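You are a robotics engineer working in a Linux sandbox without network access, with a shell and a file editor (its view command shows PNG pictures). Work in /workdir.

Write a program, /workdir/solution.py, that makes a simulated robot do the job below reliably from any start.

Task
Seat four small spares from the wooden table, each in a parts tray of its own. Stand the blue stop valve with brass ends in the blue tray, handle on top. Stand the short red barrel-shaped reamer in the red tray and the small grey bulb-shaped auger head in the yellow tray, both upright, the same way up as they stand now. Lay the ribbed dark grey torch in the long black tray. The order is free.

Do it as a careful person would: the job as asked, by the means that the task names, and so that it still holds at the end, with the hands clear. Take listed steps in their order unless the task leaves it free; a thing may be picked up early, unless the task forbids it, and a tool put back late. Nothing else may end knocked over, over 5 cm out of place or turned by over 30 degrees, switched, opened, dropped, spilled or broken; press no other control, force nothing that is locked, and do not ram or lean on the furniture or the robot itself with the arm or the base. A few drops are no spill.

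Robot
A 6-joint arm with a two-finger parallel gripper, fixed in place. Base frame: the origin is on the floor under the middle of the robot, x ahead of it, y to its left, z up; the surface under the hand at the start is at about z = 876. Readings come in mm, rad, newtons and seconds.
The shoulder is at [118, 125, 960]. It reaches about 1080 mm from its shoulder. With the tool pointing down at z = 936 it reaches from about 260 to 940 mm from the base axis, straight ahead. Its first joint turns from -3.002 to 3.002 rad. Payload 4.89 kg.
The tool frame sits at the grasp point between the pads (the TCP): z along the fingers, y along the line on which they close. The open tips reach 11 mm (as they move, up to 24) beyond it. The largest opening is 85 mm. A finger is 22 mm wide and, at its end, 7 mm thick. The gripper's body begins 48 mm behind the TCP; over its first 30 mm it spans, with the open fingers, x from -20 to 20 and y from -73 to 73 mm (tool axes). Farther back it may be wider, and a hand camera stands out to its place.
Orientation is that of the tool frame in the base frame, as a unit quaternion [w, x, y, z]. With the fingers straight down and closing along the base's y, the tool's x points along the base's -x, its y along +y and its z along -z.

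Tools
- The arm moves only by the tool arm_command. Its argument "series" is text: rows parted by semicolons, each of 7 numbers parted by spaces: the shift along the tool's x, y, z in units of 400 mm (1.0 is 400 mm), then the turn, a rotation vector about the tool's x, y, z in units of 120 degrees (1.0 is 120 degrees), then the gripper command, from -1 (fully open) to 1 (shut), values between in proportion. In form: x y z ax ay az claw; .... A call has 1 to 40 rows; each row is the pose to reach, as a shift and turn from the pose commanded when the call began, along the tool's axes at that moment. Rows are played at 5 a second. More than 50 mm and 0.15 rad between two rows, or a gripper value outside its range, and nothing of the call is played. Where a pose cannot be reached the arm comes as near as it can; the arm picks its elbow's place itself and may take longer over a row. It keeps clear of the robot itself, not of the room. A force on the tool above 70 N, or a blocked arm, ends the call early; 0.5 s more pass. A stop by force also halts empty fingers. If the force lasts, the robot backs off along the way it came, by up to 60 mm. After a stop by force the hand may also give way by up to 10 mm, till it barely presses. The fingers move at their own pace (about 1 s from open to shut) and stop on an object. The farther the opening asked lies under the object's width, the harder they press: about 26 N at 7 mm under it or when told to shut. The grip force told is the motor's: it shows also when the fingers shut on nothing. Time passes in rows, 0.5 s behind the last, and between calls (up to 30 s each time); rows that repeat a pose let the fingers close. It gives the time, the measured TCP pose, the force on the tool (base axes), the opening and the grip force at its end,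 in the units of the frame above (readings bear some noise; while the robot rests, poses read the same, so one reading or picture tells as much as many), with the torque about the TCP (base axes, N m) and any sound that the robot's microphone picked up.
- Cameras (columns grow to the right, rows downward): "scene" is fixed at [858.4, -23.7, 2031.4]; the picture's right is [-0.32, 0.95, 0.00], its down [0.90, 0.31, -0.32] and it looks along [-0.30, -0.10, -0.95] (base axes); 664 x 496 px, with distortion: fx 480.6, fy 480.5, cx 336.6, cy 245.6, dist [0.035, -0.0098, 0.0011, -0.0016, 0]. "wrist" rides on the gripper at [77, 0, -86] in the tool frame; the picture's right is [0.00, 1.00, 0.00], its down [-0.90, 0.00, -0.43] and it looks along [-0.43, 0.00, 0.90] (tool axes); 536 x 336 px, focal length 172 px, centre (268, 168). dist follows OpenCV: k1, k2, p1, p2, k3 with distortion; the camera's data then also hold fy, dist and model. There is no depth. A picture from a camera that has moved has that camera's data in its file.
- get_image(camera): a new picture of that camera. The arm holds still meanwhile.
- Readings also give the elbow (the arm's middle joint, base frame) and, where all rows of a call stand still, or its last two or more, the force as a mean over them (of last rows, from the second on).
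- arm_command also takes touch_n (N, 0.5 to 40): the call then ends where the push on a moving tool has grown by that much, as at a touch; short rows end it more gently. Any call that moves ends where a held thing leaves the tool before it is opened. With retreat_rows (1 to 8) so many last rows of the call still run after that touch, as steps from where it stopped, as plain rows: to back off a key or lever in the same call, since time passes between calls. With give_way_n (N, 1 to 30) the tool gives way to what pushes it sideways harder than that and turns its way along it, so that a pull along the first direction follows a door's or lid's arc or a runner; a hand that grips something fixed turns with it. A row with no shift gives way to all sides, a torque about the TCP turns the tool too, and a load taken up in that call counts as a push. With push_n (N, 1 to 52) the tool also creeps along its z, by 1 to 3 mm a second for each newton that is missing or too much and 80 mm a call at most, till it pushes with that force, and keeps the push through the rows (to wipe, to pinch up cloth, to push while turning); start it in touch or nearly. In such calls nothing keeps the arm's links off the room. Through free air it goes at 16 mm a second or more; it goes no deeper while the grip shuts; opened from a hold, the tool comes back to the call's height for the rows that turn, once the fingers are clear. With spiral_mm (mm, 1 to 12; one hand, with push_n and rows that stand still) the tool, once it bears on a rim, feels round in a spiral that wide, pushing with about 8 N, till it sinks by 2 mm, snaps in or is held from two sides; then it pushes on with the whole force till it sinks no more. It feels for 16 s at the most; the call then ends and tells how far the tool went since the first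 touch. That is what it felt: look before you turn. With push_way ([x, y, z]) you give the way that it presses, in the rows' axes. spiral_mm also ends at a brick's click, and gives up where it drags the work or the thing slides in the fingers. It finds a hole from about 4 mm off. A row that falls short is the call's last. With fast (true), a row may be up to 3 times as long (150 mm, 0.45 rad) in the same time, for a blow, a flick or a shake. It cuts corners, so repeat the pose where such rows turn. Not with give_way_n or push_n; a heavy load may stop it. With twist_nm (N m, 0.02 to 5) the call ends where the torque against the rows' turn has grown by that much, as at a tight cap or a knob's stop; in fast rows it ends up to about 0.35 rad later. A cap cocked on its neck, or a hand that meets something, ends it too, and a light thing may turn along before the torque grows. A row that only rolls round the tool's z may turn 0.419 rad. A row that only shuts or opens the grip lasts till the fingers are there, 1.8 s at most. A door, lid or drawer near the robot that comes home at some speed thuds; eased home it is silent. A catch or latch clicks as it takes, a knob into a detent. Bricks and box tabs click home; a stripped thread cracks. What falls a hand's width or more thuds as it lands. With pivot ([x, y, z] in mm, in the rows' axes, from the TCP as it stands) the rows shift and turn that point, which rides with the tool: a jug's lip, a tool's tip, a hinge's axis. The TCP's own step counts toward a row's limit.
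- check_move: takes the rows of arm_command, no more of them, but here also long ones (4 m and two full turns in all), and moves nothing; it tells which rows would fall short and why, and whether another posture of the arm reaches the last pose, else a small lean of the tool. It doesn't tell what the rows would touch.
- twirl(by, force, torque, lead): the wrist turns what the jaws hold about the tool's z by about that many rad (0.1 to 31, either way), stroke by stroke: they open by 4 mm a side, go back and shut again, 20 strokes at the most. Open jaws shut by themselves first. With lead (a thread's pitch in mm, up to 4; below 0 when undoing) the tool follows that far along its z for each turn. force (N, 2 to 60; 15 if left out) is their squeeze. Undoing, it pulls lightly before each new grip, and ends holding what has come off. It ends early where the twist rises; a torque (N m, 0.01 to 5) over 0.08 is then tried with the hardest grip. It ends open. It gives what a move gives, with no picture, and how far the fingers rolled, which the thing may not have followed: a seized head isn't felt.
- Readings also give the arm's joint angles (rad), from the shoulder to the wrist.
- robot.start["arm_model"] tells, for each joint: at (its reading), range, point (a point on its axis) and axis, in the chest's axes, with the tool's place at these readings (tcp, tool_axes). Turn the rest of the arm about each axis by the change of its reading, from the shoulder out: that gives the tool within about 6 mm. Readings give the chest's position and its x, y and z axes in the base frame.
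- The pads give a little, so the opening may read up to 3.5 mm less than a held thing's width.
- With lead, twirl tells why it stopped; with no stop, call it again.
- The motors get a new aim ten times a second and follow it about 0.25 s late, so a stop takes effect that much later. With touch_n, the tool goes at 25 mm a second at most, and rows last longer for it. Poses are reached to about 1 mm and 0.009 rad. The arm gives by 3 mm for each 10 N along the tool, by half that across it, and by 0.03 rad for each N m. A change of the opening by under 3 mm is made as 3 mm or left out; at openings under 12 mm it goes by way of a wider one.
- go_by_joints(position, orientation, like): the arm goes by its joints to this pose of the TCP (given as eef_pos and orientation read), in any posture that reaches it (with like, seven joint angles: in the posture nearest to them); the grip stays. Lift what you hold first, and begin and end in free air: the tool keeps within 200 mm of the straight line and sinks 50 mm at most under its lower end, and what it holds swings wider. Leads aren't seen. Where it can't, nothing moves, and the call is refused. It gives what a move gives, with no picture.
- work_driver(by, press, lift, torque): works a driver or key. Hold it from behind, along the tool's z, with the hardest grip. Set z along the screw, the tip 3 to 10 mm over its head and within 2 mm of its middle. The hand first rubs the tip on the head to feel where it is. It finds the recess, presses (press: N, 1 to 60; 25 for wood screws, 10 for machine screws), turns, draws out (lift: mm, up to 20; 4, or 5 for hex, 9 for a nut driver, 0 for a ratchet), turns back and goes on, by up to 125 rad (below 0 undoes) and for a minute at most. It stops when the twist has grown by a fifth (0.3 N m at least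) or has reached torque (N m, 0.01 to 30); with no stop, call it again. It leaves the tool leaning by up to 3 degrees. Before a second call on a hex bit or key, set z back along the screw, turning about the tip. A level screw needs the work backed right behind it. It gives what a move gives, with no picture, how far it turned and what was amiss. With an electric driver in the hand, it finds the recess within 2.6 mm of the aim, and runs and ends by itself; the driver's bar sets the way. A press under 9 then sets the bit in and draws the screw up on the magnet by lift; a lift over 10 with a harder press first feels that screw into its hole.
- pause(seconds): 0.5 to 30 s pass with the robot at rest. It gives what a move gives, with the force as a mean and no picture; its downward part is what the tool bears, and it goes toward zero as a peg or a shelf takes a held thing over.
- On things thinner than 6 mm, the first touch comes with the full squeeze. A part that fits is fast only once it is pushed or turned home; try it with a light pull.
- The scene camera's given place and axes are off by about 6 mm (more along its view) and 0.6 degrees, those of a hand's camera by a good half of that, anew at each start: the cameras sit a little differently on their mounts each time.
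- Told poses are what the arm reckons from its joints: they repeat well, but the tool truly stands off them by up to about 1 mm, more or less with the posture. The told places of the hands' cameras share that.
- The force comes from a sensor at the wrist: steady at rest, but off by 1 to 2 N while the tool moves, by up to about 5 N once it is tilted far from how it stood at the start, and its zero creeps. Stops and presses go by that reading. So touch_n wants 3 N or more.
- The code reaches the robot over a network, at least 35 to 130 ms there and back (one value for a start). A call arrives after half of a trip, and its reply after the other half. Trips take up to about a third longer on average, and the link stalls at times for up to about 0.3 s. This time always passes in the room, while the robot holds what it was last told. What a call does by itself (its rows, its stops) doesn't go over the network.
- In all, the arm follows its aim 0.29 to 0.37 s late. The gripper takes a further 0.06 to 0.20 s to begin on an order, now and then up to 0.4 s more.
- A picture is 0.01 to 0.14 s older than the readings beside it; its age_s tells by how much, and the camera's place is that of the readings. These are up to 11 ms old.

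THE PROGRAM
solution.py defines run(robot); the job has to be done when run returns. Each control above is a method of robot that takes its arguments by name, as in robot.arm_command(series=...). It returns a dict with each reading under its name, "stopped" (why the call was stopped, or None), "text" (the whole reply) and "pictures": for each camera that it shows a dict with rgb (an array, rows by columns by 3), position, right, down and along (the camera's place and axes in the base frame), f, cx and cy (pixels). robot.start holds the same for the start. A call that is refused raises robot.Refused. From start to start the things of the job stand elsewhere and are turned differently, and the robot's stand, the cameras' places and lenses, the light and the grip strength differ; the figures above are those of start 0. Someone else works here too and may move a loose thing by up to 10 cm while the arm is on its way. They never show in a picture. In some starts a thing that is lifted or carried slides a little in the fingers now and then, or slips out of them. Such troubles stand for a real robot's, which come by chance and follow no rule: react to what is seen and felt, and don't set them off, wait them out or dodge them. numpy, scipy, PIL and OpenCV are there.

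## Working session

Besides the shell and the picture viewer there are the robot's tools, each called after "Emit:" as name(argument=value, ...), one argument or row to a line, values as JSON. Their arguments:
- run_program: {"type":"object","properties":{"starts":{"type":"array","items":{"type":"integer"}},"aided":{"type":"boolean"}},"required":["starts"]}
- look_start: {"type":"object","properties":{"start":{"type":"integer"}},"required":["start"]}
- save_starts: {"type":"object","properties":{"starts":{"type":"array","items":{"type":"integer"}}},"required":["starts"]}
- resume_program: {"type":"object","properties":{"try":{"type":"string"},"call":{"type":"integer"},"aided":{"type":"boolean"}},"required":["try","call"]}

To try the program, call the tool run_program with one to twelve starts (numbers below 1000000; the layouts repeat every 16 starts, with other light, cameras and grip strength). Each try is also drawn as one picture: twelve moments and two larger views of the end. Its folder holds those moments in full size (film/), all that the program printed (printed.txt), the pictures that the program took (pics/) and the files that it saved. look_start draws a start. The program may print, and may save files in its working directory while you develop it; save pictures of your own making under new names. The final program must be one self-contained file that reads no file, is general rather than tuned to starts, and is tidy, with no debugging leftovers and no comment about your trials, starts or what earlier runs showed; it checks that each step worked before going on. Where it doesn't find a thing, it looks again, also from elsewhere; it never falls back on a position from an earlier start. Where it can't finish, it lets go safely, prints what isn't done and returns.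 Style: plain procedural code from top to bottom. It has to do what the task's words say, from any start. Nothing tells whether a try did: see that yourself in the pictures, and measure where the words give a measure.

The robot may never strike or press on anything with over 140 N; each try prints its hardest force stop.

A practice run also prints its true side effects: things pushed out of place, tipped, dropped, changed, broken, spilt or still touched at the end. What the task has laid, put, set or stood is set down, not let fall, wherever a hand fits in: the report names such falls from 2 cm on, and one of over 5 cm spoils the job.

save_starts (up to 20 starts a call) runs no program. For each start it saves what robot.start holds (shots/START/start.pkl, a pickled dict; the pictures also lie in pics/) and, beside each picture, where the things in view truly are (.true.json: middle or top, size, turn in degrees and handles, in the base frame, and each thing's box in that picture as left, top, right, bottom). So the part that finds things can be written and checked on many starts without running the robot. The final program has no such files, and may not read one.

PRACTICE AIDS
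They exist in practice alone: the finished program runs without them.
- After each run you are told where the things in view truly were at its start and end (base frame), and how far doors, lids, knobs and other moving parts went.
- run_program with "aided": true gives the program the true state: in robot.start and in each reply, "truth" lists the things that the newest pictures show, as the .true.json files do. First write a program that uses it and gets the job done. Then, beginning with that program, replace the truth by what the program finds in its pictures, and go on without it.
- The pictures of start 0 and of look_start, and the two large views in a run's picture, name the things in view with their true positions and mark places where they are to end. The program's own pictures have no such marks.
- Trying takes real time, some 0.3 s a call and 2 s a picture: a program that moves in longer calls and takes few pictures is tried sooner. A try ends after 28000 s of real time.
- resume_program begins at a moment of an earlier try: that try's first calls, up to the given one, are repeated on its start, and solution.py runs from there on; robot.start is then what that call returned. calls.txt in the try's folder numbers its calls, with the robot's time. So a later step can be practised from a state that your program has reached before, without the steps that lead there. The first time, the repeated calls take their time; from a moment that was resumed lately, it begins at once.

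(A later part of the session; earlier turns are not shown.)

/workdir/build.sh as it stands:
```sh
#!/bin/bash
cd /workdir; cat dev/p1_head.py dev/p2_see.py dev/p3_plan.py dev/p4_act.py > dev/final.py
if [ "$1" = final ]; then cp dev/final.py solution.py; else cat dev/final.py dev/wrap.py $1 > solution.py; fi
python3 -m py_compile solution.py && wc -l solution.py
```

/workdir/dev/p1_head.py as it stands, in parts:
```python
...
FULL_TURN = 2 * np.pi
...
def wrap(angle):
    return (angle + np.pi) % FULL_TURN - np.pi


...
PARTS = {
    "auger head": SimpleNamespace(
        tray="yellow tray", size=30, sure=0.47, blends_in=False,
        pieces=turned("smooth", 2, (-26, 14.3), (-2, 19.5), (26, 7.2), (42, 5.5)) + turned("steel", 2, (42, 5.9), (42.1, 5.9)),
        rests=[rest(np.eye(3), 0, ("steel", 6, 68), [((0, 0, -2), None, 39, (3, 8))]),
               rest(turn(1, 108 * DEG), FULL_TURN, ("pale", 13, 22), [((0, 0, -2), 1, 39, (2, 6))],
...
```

```bash
cd /workdir && cat dev/p4_act.py
```

```text
# ---------------------------------------------------------------- moving

class Setback(Exception):
    """A step did not work; it has to be tried afresh."""


def take_reading(world, reply):
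    w, x, y, z = reply["orientation"]
    world.reply = reply
    world.axes = Rotation.from_quat([x, y, z, w]).as_matrix()
    world.pose = np.r_[reply["eef_pos"], attitude(world.axes)]
    near = reply["joint angles"][0] - reply["joint angles"][6]
    world.pose[3] = near + wrap(world.pose[3] - near)


def play(world, rows, **options):
    """Play poses as rows; returns why the arm stopped early, or None."""
    claw = 1 - 2 * world.opening / FULL_OPENING
    rows = np.vstack([rows, rows[-1]])
    for chunk in np.array_split(rows, 1 + (len(rows) - 1) // 40):
        shifts = (chunk[:, :3] - world.pose[:3]) @ world.axes / 400
        turns = Rotation.from_matrix(world.axes.T @ tool_axes(chunk)).as_rotvec() / (120 * DEG)
        series = "; ".join(" ".join(f"{value:.5f}" for value in (*row, claw)) for row in np.c_[shifts, turns])
        take_reading(world, world.robot.arm_command(series=series, **options))
        if world.reply["stopped"] or np.linalg.norm(world.pose[:3] - chunk[-1, :3]) > 12:
            return world.reply["stopped"] or "it fell short"
    return None


def set_opening(world, opening):
    world.opening = min(opening, FULL_OPENING)
    play(world, world.pose[None])


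def check_hold(world, rows, stopped):
    """Make sure that the part is still held as it was; if it is gone, note where along the rows to look for it."""
    held = world.held
    if not held or (abs(world.reply["width"] - held.width) < 5 and "left the tool" not in (stopped or "")):
        return
    set_opening(world, 0)
    if world.reply["width"] > 5:
        held.width, held.sag = world.reply["width"], 35
        raise Setback("it slid in the fingers")
    way = rows[:np.linalg.norm(rows[:, :3] - world.pose[:3], axis=1).argmin() + 1, :3]
    behind = np.linalg.norm((way - way[-1])[:, :2], axis=1)
    world.places[held.name] = [way[abs(behind - 55).argmin()] if stopped else way[0], *way[::-1]]
    world.fallen.add(held.name)
    world.held = None
    raise Setback("it slipped out of the fingers")


def move(world, path, step=40):
    """Follow a path through free air; the hand has to arrive, and with what it holds."""
    rows = path_rows(path, step)
    stopped = play(world, rows)
    check_hold(world, rows, stopped)
    if stopped:
        raise Setback(f"the arm did not arrive ({stopped})")


def travel(world, goal):
    move(world, plan_path(world, goal), 35 if world.held else 45)


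def feel_down(world, goal, step, force):
    """Go straight to the goal in even steps; returns whether a touch ended the way."""
    share = np.linspace(0, 1, int(np.linalg.norm(goal[:3] - world.pose[:3]) / step) + 2)[1:, None]
    rows = world.pose + (goal - world.pose) * share
    stopped = play(world, rows, touch_n=force)
    check_hold(world, rows, stopped)
    return bool(stopped)


def back_off(world):
    """Bring the empty hand straight up, out from among the things; by the joints if it is stuck."""
    for height in (60, 40, 20):
        goal = raised(world.pose, height)
        if posture(world.arm, goal[None])[0][0] and not play(world, path_rows([world.pose, goal], 15)):
            return
    if not posture(world.arm, world.pose[None])[0][0] and np.hypot(*world.pose[:2]) < 600:
        start = world.robot.start
        take_reading(world, world.robot.go_by_joints(position=list(start["eef_pos"]), orientation=list(start["orientation"]),
                                                     like=list(start["joint angles"])))


# ---------------------------------------------------------------- looking

def hand_view(world):
    """A picture from the hand's camera, with the hand and what it holds blanked out."""
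    view = make_view(world.robot.get_image(camera="wrist")["pictures"]["wrist"], world.mount)
    clear = np.ones(view.rgb.shape[:2], np.float32)
    solids = [grid(*spans) for spans in hand_blocks(world.reply["width"]) + [((-38, 38), (-42, 42), (-80, -62))]]
    for points in solids + ([load_points(world.held)] if world.held else []):
        fill_hull(clear, project(view, carried(world.pose, points)), 0.0)
    return blanked(view, cv2.erode(clear, np.ones((7, 7))))


def scene_view(world):
    return make_view(world.robot.get_image(camera="scene")["pictures"]["scene"])


def look(world, point, distance=240, lowest=0, side=UP):
    """Two views of the point, side by side, which also go into the height map; none if it is out of reach."""
    pose = plan_look(world, point, distance, lowest, side)
    if pose is None:
        return []
    half = min(0.09 * distance, 30)
    first, second = sorted((sidestep(pose, step) for step in (-half, half)), key=lambda p: np.linalg.norm(p - world.pose))
    travel(world, first)
    if world.opening < FULL_OPENING:
        set_opening(world, FULL_OPENING)
    views = [hand_view(world)]
    move(world, [world.pose, second])
    views.append(hand_view(world))
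    map_points(world, stereo_points(*views))
    return views


def polar(radius, degrees):
    return np.array([radius * np.cos(degrees * DEG), radius * np.sin(degrees * DEG), TABLE])


def survey(world):
    """Look over the work space from high up and set the hand's camera right; returns the pairs of views."""
    stations = [(470, 12), (470, -20), (500, -52), (830, -42), (830, -15), (830, 12)]
    if bearing(world.pose) < -0.3:
        stations = stations[2::-1] + stations[:2:-1]
    pairs = [pair for pair in (look(world, polar(*station), 390, 1170) for station in stations) if pair]
    views = [view for pair in pairs for view in pair]
    world.mount = finger_offset(views[::-1], world.pose[:3], world.axes, world.reply["width"])
    for view in views:
        view.at = view.at + world.mount @ view.axes
    return pairs


def is_plausible(world, thing):
    """Whether the height map allows the thing here: in reach, on the table, and not where something else stands."""
    if not 320 < np.hypot(*thing.at[:2]) < 1120:
        return False
    if thing.name in PARTS and holder(world.things, thing.at):
        return True
    here = cells(thing.at + grid(range(-12, 13, 3), range(-12, 13, 3), [0]))
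    around = cells(thing.at + grid(range(-150, 151, 6), range(-150, 151, 6), [0]))
    if thing.name in world.met and (world.clutter[here] > TABLE + 9).mean() > 0.4:
        return False
    return ((world.heights[here] > outline(thing)[:, 2].max() + 20).mean() < 0.3
            and (abs(world.heights[around] - TABLE) < 7).mean() > 0.02)


def leads(world, name, groups, states=(0,)):
    """The likely poses of the thing in groups of views from high up, the best first."""
    found = []
    for views in groups:
        middle, radius = (views[0].at, 330) if views[0].at[2] < TABLE + 600 else (polar(650, -12), 700)
        found += search(name, views, world.things if name in PARTS else {}, middle, radius, 5 if name in PARTS else 2, states)
    distinct = []
    for thing in sorted(found, key=lambda thing: -thing.score):
        if is_plausible(world, thing) and all(np.linalg.norm(thing.at - other.at) > 40 for other in distinct):
            distinct.append(thing)
    return distinct


def update_trays(world, views):
    """Follow the trays that lie under these views; returns the names of those that were seen well."""
    seen = []
    for name in TRAYS:
        old = world.things.get(name)
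        if old and beyond_walls(old, views[0].at) < 90:
            new = refine(old, views)
            if new.score < TRAYS[name].sure:
                others = [box for box in search(name, views, {}, old.at, 160, 2) if box.score > new.score + 0.1]
                new = others[0] if others else new
            if new.score > TRAYS[name].sure:
                world.things[name] = new
                seen.append(name)
    return seen


def find_tray(world, name):
    """Make sure that the tray's place is known, by looking again from other places if need be."""
    for point in [None] + stations_near(world.pose):
        if name in world.things:
            return True
        views = [scene_view(world)] if point is None else look(world, point, 330, 1120)
        found = leads(world, name, [views] if views else [])
        if found and found[0].score > TRAYS[name].sure:
            world.things[name] = found[0]
    return name in world.things


def stations_near(point):
    """Places that together cover the work space, the nearest first."""
    stations = [polar(radius, degrees) for radius, step in ((430, 24), (630, 16), (830, 12)) for degrees in range(-56, 29, step)]
    return sorted(stations, key=lambda station: np.linalg.norm((station - point)[:2]))


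def close_views(world, point, side=UP):
    views = look(world, np.r_[point[:2], floor_at(world.things, point) + 20], side=side)
    if views:
        update_trays(world, views)
    return [without_rims(view, world.things) for view in views]


def inspect(world, name, point):
    """Look closely at a place; returns the best fit of the part there or nearby, if there is any."""
    views = close_views(world, point)
    found = search(name, views, world.things, point, 190, 5, range(len(PARTS[name].rests))) if views else []
    found = [part for part in found if is_plausible(world, part)]
    if not found or found[0].score < PARTS[name].sure or np.linalg.norm((found[0].at - point)[:2]) > 50:
        return found[0] if found else None
    best = found[0]
    rivals = [part for part in found if part.score > best.score - 0.07 and np.linalg.norm(part.at - best.at) < 70
              and (part.state != best.state or abs(wrap(part.yaw - best.yaw)) > 2 and part.state + (name == "torch"))]
    if rivals:
        way = best.axes[:, 2 if best.state else 1] * [1, 1, 0] + [1e-3, 0, 0]
        more = close_views(world, best.at, UP + 0.45 * way / np.linalg.norm(way))
        scores = [refine(part, views + more).score for part in [best] + rivals]
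        best = ([best] + rivals)[np.argmax(scores)]
    return best


def places_to_try(world, name):
    """Where to look for the part: where it should be, then where the scene camera hints, then all over."""
    places = world.places[name]
    yield from places
    yield from (part.at for part in leads(world, name, [[scene_view(world)]], range(len(PARTS[name].rests)))[:2])
    yield from stations_near(places[0] if places else world.pose[:3])


def locate(world, name):
    """Find the part by close looks; the last of them is from straight above it."""
    world.things.pop(name, None)
    tried, doubtful = [], []
    for point in places_to_try(world, name):
        if any(np.linalg.norm((point - other)[:2]) < 70 for other in tried):
            continue
        tried.append(point)
        part = inspect(world, name, point)
        if part and part.score > 0.85 * PARTS[name].sure and np.linalg.norm((part.at - point)[:2]) > 50:
            tried.append(part.at)
            part = inspect(world, name, part.at)
        if part and part.score > 0.85 * PARTS[name].sure and np.linalg.norm((part.at - tried[-1])[:2]) < 50:
            doubtful.append(part)
            if part.score > PARTS[name].sure:
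                break
    part = max(doubtful, key=lambda part: part.score, default=None)
    if part:
        world.things[name], world.places[name] = part, [part.at]
        if name not in world.met:
            forget(world.clutter, part)
            world.met.add(name)
    return part


# ---------------------------------------------------------------- the steps

def pick_up(world, part, plan):
    """Come down round the part, close on it and lift it."""
    above = raised(plan.pose, plan.lift)
    if world.pose[2] > above[2] + 30:
        world.opening = plan.opening
    travel(world, above)
    if world.opening != plan.opening:
        set_opening(world, plan.opening)
    seen = refine(part, [without_rims(hand_view(world), world.things)])
    moved = seen.score < 0.55 * part.score or np.linalg.norm(seen.at - part.at) > 7
    if moved and np.linalg.norm(part.at - world.doubted) > 4:
        world.doubted = part.at
        raise Setback("it is no longer where it was seen")
    if feel_down(world, plan.pose, 5, 6) and world.pose[2] - plan.pose[2] > 4:
        raise Setback("the hand touched something on its way down")
    set_opening(world, 0)
    if abs(world.reply["width"] - plan.grip.width) > 6:
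        set_opening(world, plan.opening)
        raise Setback("the fingers did not close on it")
    axes = axes_in_hand(part, plan.pose)
    at = (part.at + part.axes @ plan.grip.point - world.pose[:3]) @ world.axes - axes @ plan.grip.point
    world.held = SimpleNamespace(name=part.name, state=part.state, at=at * [1, 0, 1], axes=axes, width=world.reply["width"], sag=0)
    forget(world.heights, world.things.pop(part.name))
    move(world, [world.pose, above], 15)


def set_down(world, plan, way_is_clear):
    """Lower the part till it bears on the floor, open the fingers and leave upwards."""
    held = world.held
    slow = raised(plan.pose, 30 + held.sag)
    if world.pose[2] > slow[2] + 5:
        if way_is_clear:
            move(world, [world.pose, slow], 15)
        elif feel_down(world, slow, 5, 5):
            raise Setback("it touched something on its way down")
    touched = feel_down(world, raised(plan.pose, -8), 2.5, 4)
    if touched and world.pose[2] > plan.pose[2] + 8:
        feel_down(world, raised(plan.pose, -8), 1.5, 5)
    let_go(world)
    world.places[held.name] = [plan.part.at]
    world.things[held.name] = plan.part
    move(world, [world.pose, raised(world.pose, plan.lift)], 15)


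def let_go(world):
    held, world.held = world.held, None
    world.fallen.discard(held.name)
    set_opening(world, held.width + GRIP_MARGIN)


def deliver(world):
    """Set the held part down in its tray, or on the table if it has to be gripped anew first."""
    held = world.held
    name = PARTS[held.name].tray
    tray_floor = TABLE + TRAYS[name].floor
    for _ in range(3):
        box, maps = world.things[name], obstacles(world)
        final = PARTS[held.name].rests[held.state].then == 0
        plans = plan_set_down(world, maps, tray_spots(box), 0, tray_floor) if final else []
        if not plans:
            break
        within = holder(world.things, world.pose[:3]) == name and not held.state
        travel(world, raised(plans[0].pose, held.sag + (45 if within else TABLE + TRAYS[name].height + 25 - tray_floor)))
        seen = within or name in update_trays(world, [hand_view(world)])
        if np.linalg.norm(world.things[name].at - box.at) < 12:
            return set_down(world, plans[0], seen)
    plan = plan_stopover(world, obstacles(world))
    if not plan:
        raise Setback("there is no place to set it down")
    travel(world, raised(plan.pose, held.sag + 60))
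    set_down(world, plan, False)


def seat(world, name):
    """Work on the part till a close look shows it seated. Returns whether it is, and whether it was handled."""
    handled = False
    for _ in range(14):
        try:
            if not world.held:
                part = locate(world, name) if find_tray(world, PARTS[name].tray) else None
                if not part:
                    print(f"{name}: it or its tray was not found")
                    break
                seated = part.state == 0 and holder(world.things, part.at) == PARTS[name].tray
                plan = None if seated and name not in world.fallen else plan_grip(world, obstacles(world, name), part)
                if seated and not (plan and plan.space > 5):
                    return True, handled
                if not plan:
                    print(f"{name}: there is no room for the fingers")
                    break
                handled = True
                pick_up(world, part, plan)
            deliver(world)
        except (Setback, world.robot.Refused) as trouble:
            print(f"{name}: {trouble}")
            if not world.held:
                back_off(world)
    put_away(world)
    return False, handled


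def put_away(world):
    """If a part is still held, lower it onto whatever is under it and let go there."""
    if world.held:
        world.places[world.held.name] = [world.pose[:3]]
        try:
            feel_down(world, raised(world.pose, TABLE + 25 - world.pose[2]), 4, 4)
            let_go(world)
        except Setback as trouble:
            print(f"while letting go: {trouble}")
            put_away(world)
        back_off(world)


def run(robot):
    world = SimpleNamespace(robot=robot, arm=arm_sizes(robot.start), mount=np.zeros(3), opening=FULL_OPENING, held=None,
                            heights=np.full(MAP_SHAPE, BARE, np.float32), things={}, places={}, met=set(), fallen=set(),
                            doubted=np.zeros(3))
    take_reading(world, robot.start)
    groups = survey(world) + [[scene_view(world)]]
    world.clutter = world.heights.copy()
    for name in MODELS:
        found = leads(world, name, groups)
        world.places[name] = [thing.at for thing in found[:4]]
        if found and found[0].score > MODELS[name].sure:
            world.things[name] = found[0]

    # Go round till a round finds nothing left to move, so that all four are seen in place at the end.
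    for _ in range(4):
        results = {name: seat(world, name) for name in PARTS}
        if not any(handled for _, handled in results.values()):
            break
    back_off(world)
    open_items = [name for name, (seated, _) in results.items() if not seated]
    print("Not done: " + ", ".join(open_items) if open_items else "All four parts are seated.")
```

```bash
cd /workdir && ./build.sh && ls runs
```

```text
1247 solution.py
002_start0
003_start0
003_start13
003_start2
004_start0
004_start13
004_start2
006_start0
007_start1
007_start3
007_start4
007_start5
008_start10
008_start11
008_start6
008_start7
008_start8
008_start9
```

Emit:
run_program(
  starts=[0,2,13],
  aided=true,
)

```text
start 0: the program crashed; ended at 32 s after 25 calls; force stops 0; side effects: none; picture: runs/009_start0/film.png
truly, at the start (base frame, mm): blue stop valve middle [915.0, -100.0, 908.0], turned -90.0 degrees; 25 mm weld cap bin top [420.0, -130.0, 880.0], turned -90.0 degrees; hand reamer middle [894.0, 3.0, 901.0], turned -25.0 degrees; 25 mm weld bend bin top [420.0, 110.0, 880.0], turned -90.0 degrees; auger head middle [641.0, -216.0, 910.0], turned 165.0 degrees; 15 mm brass cap bin top [670.0, -370.0, 880.0], turned -90.0 degrees; inspection torch middle [713.0, -588.0, 895.0], turned -130.0 degrees; black accessory tray top [430.0, -450.0, 912.0], turned -90.0 degrees; twenty-five mm weld cap bin middle [420.0, -130.0, 926.0], turned -90.0 degrees; twenty-five mm weld bend bin middle [420.0, 110.0, 926.0], turned -90.0 degrees; leaflet middle [645.0, 155.0, 876.0], its own corners [[569.0, 32.0, 876.0], [729.0, 38.0, 876.0], [721.0, 278.0, 876.0], [561.0, 272.0, 876.0]], 100% lying open; strap wrench middle [795.0, -121.0, 890.0], turned -94.0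 degrees
truly, at the end (base frame, mm): blue stop valve middle [915.0, -100.0, 908.0], turned -90.0 degrees; 25 mm weld cap bin top [420.0, -130.0, 880.0], turned -90.0 degrees; hand reamer middle [894.0, 3.0, 901.0], turned -25.0 degrees; 25 mm weld bend bin top [420.0, 110.0, 880.0], turned -90.0 degrees; auger head middle [641.0, -216.0, 910.0], turned 165.0 degrees; 15 mm brass cap bin top [670.0, -370.0, 880.0], turned -90.0 degrees; inspection torch middle [713.0, -588.0, 895.0], turned -130.0 degrees; black accessory tray top [430.0, -450.0, 912.0], turned -90.0 degrees; black listening case right latch middle [857.0, 364.0, 932.0], turned to 170.0 degrees (shut 0.0, open 170.0); contact microphone middle [970.0, 380.0, 993.0], turned -90.0 degrees; pipe wrench middle [787.0, 149.0, 887.0], turned -82.0 degrees; leaflet middle [645.0, 155.0, 876.0], its own corners [[569.0, 32.0, 876.0], [729.0, 38.0, 876.0], [721.0, 278.0, 876.0], [561.0, 272.0, 876.0]], 100% lying open; pipe wrench hook jaw middle [809.0, 39.0, 887.0], slid to 0.0 (shut -18.0, open 20.0); aluminium pipe wrench hook jaw middle [1026.0, 183.0, 890.0], slid to 0.0 (shut -24.0, open 28.0); leak listening unit power switch middle [1000.0, 500.0, 1010.0], turned to 0.0 degrees (shut 0.0, open 90.0); aluminium pipe wrench middle [1014.0, 26.0, 891.0], turned 82.0 degrees
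truly, parts that move: pipe wrench hook jaw slides from -18 (shut) to 20 (open) mm: 0 at the start, 0 to 0 on the way, 0 at the end; drain gun trigger slides from 0 (shut) to 5 (open) mm: -0 at the start, -0 to -0 on the way, -0 at the end; drain gun drum turns from 0 (shut) to 360 (open) degrees: -0 at the start, -0 to -0 on the way, -0 at the end; battery tester test key slides from 0 (shut) to 5 (open) mm: -0 at the start, -0 to -0 on the way, -0 at the end; stop valve knob turns from 0 (shut) to 90 (open) degrees: 0 at the start, 0 to 0 on the way, 0 at the end; hand tube bender arm turns from 0 (shut) to 170 (open) degrees: 0 at the start, 0 to 0 on the way, 0 at the end; black listening case right latch turns from 0 (shut) to 170 (open) degrees: 170 at the start, 170 to 170 on the way, 170 at the end; aluminium pipe wrench hook jaw slides from -24 (shut) to 28 (open) mm: 0 at the start, 0 to 0 on the way, 0 at the end
Traceback (most recent call last):
  File "solution.py", line 1243, in run
    try:_run(_R(robot))
        ~~~~^^^^^^^^^^^
  File "solution.py", line 1167, in run
    results = {name: seat(world, name) for name in PARTS}
                     ~~~~^^^^^^^^^^^^^
  File "solution.py", line 1117, in seat
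    part = locate(world, name) if find_tray(world, PARTS[name].tray) else None
                                  ~~~~~~~~~^^^^^^^^^^^^^^^^^^^^^^^^^
  File "solution.py", line 962, in find_tray
    for point in [None] + stations_near(world.pose):
                          ~~~~~~~~~~~~~^^^^^^^^^^^^
  File "solution.py", line 975, in stations_near
    return sorted(stations, key=lambda station: np.linalg.norm((station - point)[:2]))
  File "solution.py", line 975, in <lambda>
    return sorted(stations, key=lambda station: np.linalg.norm((station - point)[:2]))
                                                                ~~~~~~~~^~~~~~~
ValueError: operands could not be broadcast together with shapes (3,) (6,)

start 2: the program crashed; ended at 35 s after 25 calls; force stops 0; side effects: none; picture: runs/009_start2/film.png
truly, at the start (base frame, mm): blue stop valve middle [695.0, -125.0, 908.0], turned -101.0 degrees; 25 mm weld cap bin top [420.0, -80.0, 880.0], turned -90.0 degrees; hand reamer middle [871.0, 128.0, 901.0], turned 158.0 degrees; 25 mm weld bend bin top [420.0, 160.0, 880.0], turned -90.0 degrees; auger head middle [560.0, -152.0, 910.0], turned 13.0 degrees; 15 mm brass cap bin top [670.0, -320.0, 880.0], turned -90.0 degrees; inspection torch middle [713.0, -538.0, 895.0], turned -130.0 degrees; black accessory tray top [430.0, -400.0, 912.0], turned -90.0 degrees; black accessory tray middle [430.0, -400.0, 918.0], turned -90.0 degrees; twenty-five mm weld cap bin middle [420.0, -80.0, 926.0], turned -90.0 degrees
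truly, at the end (base frame, mm): blue stop valve middle [695.0, -125.0, 908.0], turned -101.0 degrees; 25 mm weld cap bin top [420.0, -80.0, 880.0], turned -90.0 degrees; hand reamer middle [871.0, 128.0, 901.0], turned 158.0 degrees; 25 mm weld bend bin top [420.0, 160.0, 880.0], turned -90.0 degrees; auger head middle [560.0, -152.0, 910.0], turned 13.0 degrees; 15 mm brass cap bin top [670.0, -320.0, 880.0], turned -90.0 degrees; inspection torch middle [713.0, -538.0, 895.0], turned -130.0 degrees; black accessory tray top [430.0, -400.0, 912.0], turned -90.0 degrees; battery tester test key middle [627.0, -735.0, 943.0], slid to -0.0 (shut 0.0, open 5.0); coiled test lead middle [623.0, -624.0, 878.0]; drain gun trigger middle [813.0, -585.0, 976.0], slid to -0.0 (shut 0.0, open 5.0); battery pack middle [654.0, -832.0, 955.0], turned -98.0 degrees; battery tester middle [645.0, -790.0, 906.0], turned -98.0 degrees; black accessory tray middle [430.0, -400.0, 918.0], turned -90.0 degrees; drain gun drum middle [904.0, -527.0, 981.0], turned to -0.0 degrees (shut 0.0, open 360.0); drain gun middle [964.0, -435.0, 947.0], turned -123.0 degrees
truly, parts that move: stop valve knob turns from 0 (shut) to 90 (open) degrees: 0 at the start, 0 to 0 on the way, 0 at the end; pipe wrench hook jaw slides from -18 (shut) to 20 (open) mm: 0 at the start, 0 to 0 on the way, 0 at the end; black listening case right latch turns from 0 (shut) to 170 (open) degrees: 170 at the start, 170 to 170 on the way, 170 at the end; aluminium pipe wrench hook jaw slides from -24 (shut) to 28 (open) mm: 0 at the start, 0 to 0 on the way, 0 at the end; hand tube bender arm turns from 0 (shut) to 170 (open) degrees: 0 at the start, 0 to 0 on the way, 0 at the end; drain gun drum turns from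 0 (shut) to 360 (open) degrees: -0 at the start, -0 to -0 on the way, -0 at the end; drain gun trigger slides from 0 (shut) to 5 (open) mm: -0 at the start, -0 to -0 on the way, -0 at the end; battery tester test key slides from 0 (shut) to 5 (open) mm: -0 at the start, -0 to -0 on the way, -0 at the end
Traceback (most recent call last):
  File "solution.py", line 1243, in run
    try:_run(_R(robot))
        ~~~~^^^^^^^^^^^
  File "solution.py", line 1167, in run
    results = {name: seat(world, name) for name in PARTS}
                     ~~~~^^^^^^^^^^^^^
  File "solution.py", line 1117, in seat
    part = locate(world, name) if find_tray(world, PARTS[name].tray) else None
                                  ~~~~~~~~~^^^^^^^^^^^^^^^^^^^^^^^^^
  File "solution.py", line 962, in find_tray
    for point in [None] + stations_near(world.pose):
                          ~~~~~~~~~~~~~^^^^^^^^^^^^
  File "solution.py", line 975, in stations_near
    return sorted(stations, key=lambda station: np.linalg.norm((station - point)[:2]))
  File "solution.py", line 975, in <lambda>
    return sorted(stations, key=lambda station: np.linalg.norm((station - point)[:2]))
                                                                ~~~~~~~~^~~~~~~
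ValueError: operands could not be broadcast together with shapes (3,) (6,)

start 13: the program crashed; ended at 35 s after 25 calls; force stops 0; side effects: none; picture: runs/009_start13/film.png
truly, at the start (base frame, mm): blue stop valve middle [880.0, 43.0, 908.0], turned -83.0 degrees; 25 mm weld cap bin top [420.0, -130.0, 880.0], turned -90.0 degrees; hand reamer middle [972.0, 227.0, 901.0], turned 108.0 degrees; 25 mm weld bend bin top [420.0, 110.0, 880.0], turned -90.0 degrees; auger head middle [559.0, -113.0, 910.0], turned -9.0 degrees; 15 mm brass cap bin top [670.0, -370.0, 880.0], turned -90.0 degrees; inspection torch middle [713.0, -588.0, 895.0], turned -130.0 degrees; black accessory tray top [430.0, -450.0, 912.0], turned -90.0 degrees; twenty-five mm weld cap bin middle [420.0, -130.0, 926.0], turned -90.0 degrees; twenty-five mm weld bend bin middle [420.0, 110.0, 926.0], turned -90.0 degrees; black accessory tray middle [430.0, -450.0, 918.0], turned -90.0 degrees; fifteen mm brass cap bin middle [670.0, -370.0, 926.0], turned -90.0 degrees
truly, at the end (base frame, mm): blue stop valve middle [880.0, 43.0, 908.0], turned -83.0 degrees; 25 mm weld cap bin top [420.0, -130.0, 880.0], turned -90.0 degrees; hand reamer middle [972.0, 227.0, 901.0], turned 108.0 degrees; 25 mm weld bend bin top [420.0, 110.0, 880.0], turned -90.0 degrees; auger head middle [559.0, -113.0, 910.0], turned -9.0 degrees; 15 mm brass cap bin top [670.0, -370.0, 880.0], turned -90.0 degrees; inspection torch middle [713.0, -588.0, 895.0], turned -130.0 degrees; black accessory tray top [430.0, -450.0, 912.0], turned -90.0 degrees; battery tester test key middle [627.0, -785.0, 943.0], slid to -0.0 (shut 0.0, open 5.0); coiled test lead middle [623.0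, -674.0, 878.0]; drain gun trigger middle [813.0, -635.0, 976.0], slid to -0.0 (shut 0.0, open 5.0); black accessory tray middle [430.0, -450.0, 918.0], turned -90.0 degrees; battery pack middle [654.0, -882.0, 955.0], turned -98.0 degrees; battery tester middle [645.0, -840.0, 906.0], turned -98.0 degrees; fifteen mm brass cap bin middle [670.0, -370.0, 926.0], turned -90.0 degrees; drain gun drum middle [904.0, -577.0, 981.0], turned to -0.0 degrees (shut 0.0, open 360.0)
truly, parts that move: pipe wrench hook jaw slides from -18 (shut) to 20 (open) mm: 0 at the start, 0 to 0 on the way, 0 at the end; stop valve knob turns from 0 (shut) to 90 (open) degrees: 0 at the start, 0 to 0 on the way, 0 at the end; black listening case right latch turns from 0 (shut) to 170 (open) degrees: 170 at the start, 170 to 170 on the way, 170 at the end; aluminium pipe wrench hook jaw slides from -24 (shut) to 28 (open) mm: 0 at the start, 0 to 0 on the way, 0 at the end; hand tube bender arm turns from 0 (shut) to 170 (open) degrees: 0 at the start, 0 to 0 on the way, 0 at the end; drain gun drum turns from 0 (shut) to 360 (open) degrees: -0 at the start, -0 to -0 on the way, -0 at the end; drain gun trigger slides from 0 (shut) to 5 (open) mm: -0 at the start, -0 to -0 on the way, -0 at the end; battery tester test key slides from 0 (shut) to 5 (open) mm: -0 at the start, -0 to -0 on the way, -0 at the end
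Traceback (most recent call last):
  File "solution.py", line 1243, in run
    try:_run(_R(robot))
        ~~~~^^^^^^^^^^^
  File "solution.py", line 1167, in run
    results = {name: seat(world, name) for name in PARTS}
                     ~~~~^^^^^^^^^^^^^
  File "solution.py", line 1117, in seat
    part = locate(world, name) if find_tray(world, PARTS[name].tray) else None
                                  ~~~~~~~~~^^^^^^^^^^^^^^^^^^^^^^^^^
  File "solution.py", line 962, in find_tray
    for point in [None] + stations_near(world.pose):
                          ~~~~~~~~~~~~~^^^^^^^^^^^^
  File "solution.py", line 975, in stations_near
    return sorted(stations, key=lambda station: np.linalg.norm((station - point)[:2]))
  File "solution.py", line 975, in <lambda>
    return sorted(stations, key=lambda station: np.linalg.norm((station - point)[:2]))
                                                                ~~~~~~~~^~~~~~~
ValueError: operands could not be broadcast together with shapes (3,) (6,)
```

```bash
cd /workdir && python3 - <<'E'
import re
p='dev/p4_act.py';s=open(p).read()
s=s.replace('''np.linalg.norm((station - point)[:2]))


def close_views''','''np.linalg.norm(station[:2] - point[:2]))


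def close_views''')
s=s.replace('''    rivals = [part for part in found if part.score > best.score - 0.07 and np.linalg.norm(part.at - best.at) < 70
              and (part.state != best.state or abs(wrap(part.yaw - best.yaw)) > 2 and part.state + (name == "torch"))]
''','''    has_two_ends = PARTS[name].rests[best.state].period == FULL_TURN
    rivals = [part for part in found if part.score > best.score - 0.07 and np.linalg.norm(part.at - best.at) < 70
              and (part.state != best.state or has_two_ends and abs(wrap(part.yaw - best.yaw)) > 2)]
''')
open(p,'w').write(s)
E
./build.sh
```

```text
1248 solution.py
```

Emit:
run_program(
  starts=[2],
  aided=true,
)

```text
start 2: the program ran to its end; ended at 324 s after 122 calls; force stops 0; side effects: none; picture: runs/010_start2/film.png
truly, at the start (base frame, mm): blue stop valve middle [695.0, -125.0, 908.0], turned -101.0 degrees; 25 mm weld cap bin top [420.0, -80.0, 880.0], turned -90.0 degrees; hand reamer middle [871.0, 128.0, 901.0], turned 158.0 degrees; 25 mm weld bend bin top [420.0, 160.0, 880.0], turned -90.0 degrees; auger head middle [560.0, -152.0, 910.0], turned 13.0 degrees; 15 mm brass cap bin top [670.0, -320.0, 880.0], turned -90.0 degrees; inspection torch middle [713.0, -538.0, 895.0], turned -130.0 degrees; black accessory tray top [430.0, -400.0, 912.0], turned -90.0 degrees; black accessory tray middle [430.0, -400.0, 918.0], turned -90.0 degrees; twenty-five mm weld cap bin middle [420.0, -80.0, 926.0], turned -90.0 degrees
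truly, at the end (base frame, mm): blue stop valve middle [420.0, -85.0, 912.0], turned -109.0 degrees; 25 mm weld cap bin top [420.0, -80.0, 880.0], turned -90.0 degrees; hand reamer middle [427.0, 165.0, 905.0], turned 167.0 degrees; 25 mm weld bend bin top [420.0, 160.0, 880.0], turned -90.0 degrees; auger head middle [648.0, -342.0, 914.0], turned 30.0 degrees; 15 mm brass cap bin top [670.0, -320.0, 880.0], turned -90.0 degrees; inspection torch middle [430.0, -404.0, 931.0], turned -128.0 degrees; black accessory tray top [430.0, -400.0, 912.0], turned -90.0 degrees; black accessory tray middle [430.0, -400.0, 918.0], turned -90.0 degrees; fifteen mm brass cap bin middle [670.0, -320.0, 926.0], turned -90.0 degrees; stop valve knob middle [420.0, -85.0, 958.0], turned to 0.0 degrees (shut 0.0, open 90.0); twenty-five mm weld cap bin middle [420.0, -80.0, 926.0], turned -90.0 degrees; coiled test lead middle [623.0, -624.0, 878.0]; drain gun trigger middle [813.0, -585.0, 976.0], slid to -0.0 (shut 0.0, open 5.0); battery tester test key middle [627.0, -735.0, 943.0], slid to -0.0 (shut 0.0, open 5.0)
truly, parts that move: stop valve knob turns from 0 (shut) to 90 (open) degrees: 0 at the start, 0 to 0.1 on the way, 0 at the end; pipe wrench hook jaw slides from -18 (shut) to 20 (open) mm: 0 at the start, 0 to 0 on the way, 0 at the end; black listening case right latch turns from 0 (shut) to 170 (open) degrees: 170 at the start, 170 to 170 on the way, 170 at the end; aluminium pipe wrench hook jaw slides from -24 (shut) to 28 (open) mm: 0 at the start, 0 to 0 on the way, 0 at the end; hand tube bender arm turns from 0 (shut) to 170 (open) degrees: 0 at the start, 0 to 0 on the way, 0 at the end; drain gun drum turns from 0 (shut) to 360 (open) degrees: -0 at the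 start, -0 to -0 on the way, -0 at the end; drain gun trigger slides from 0 (shut) to 5 (open) mm: -0 at the start, -0 to -0 on the way, -0 at the end; battery tester test key slides from 0 (shut) to 5 (open) mm: -0 at the start, -0 to -0 on the way, -0 at the end
All four parts are seated.
```

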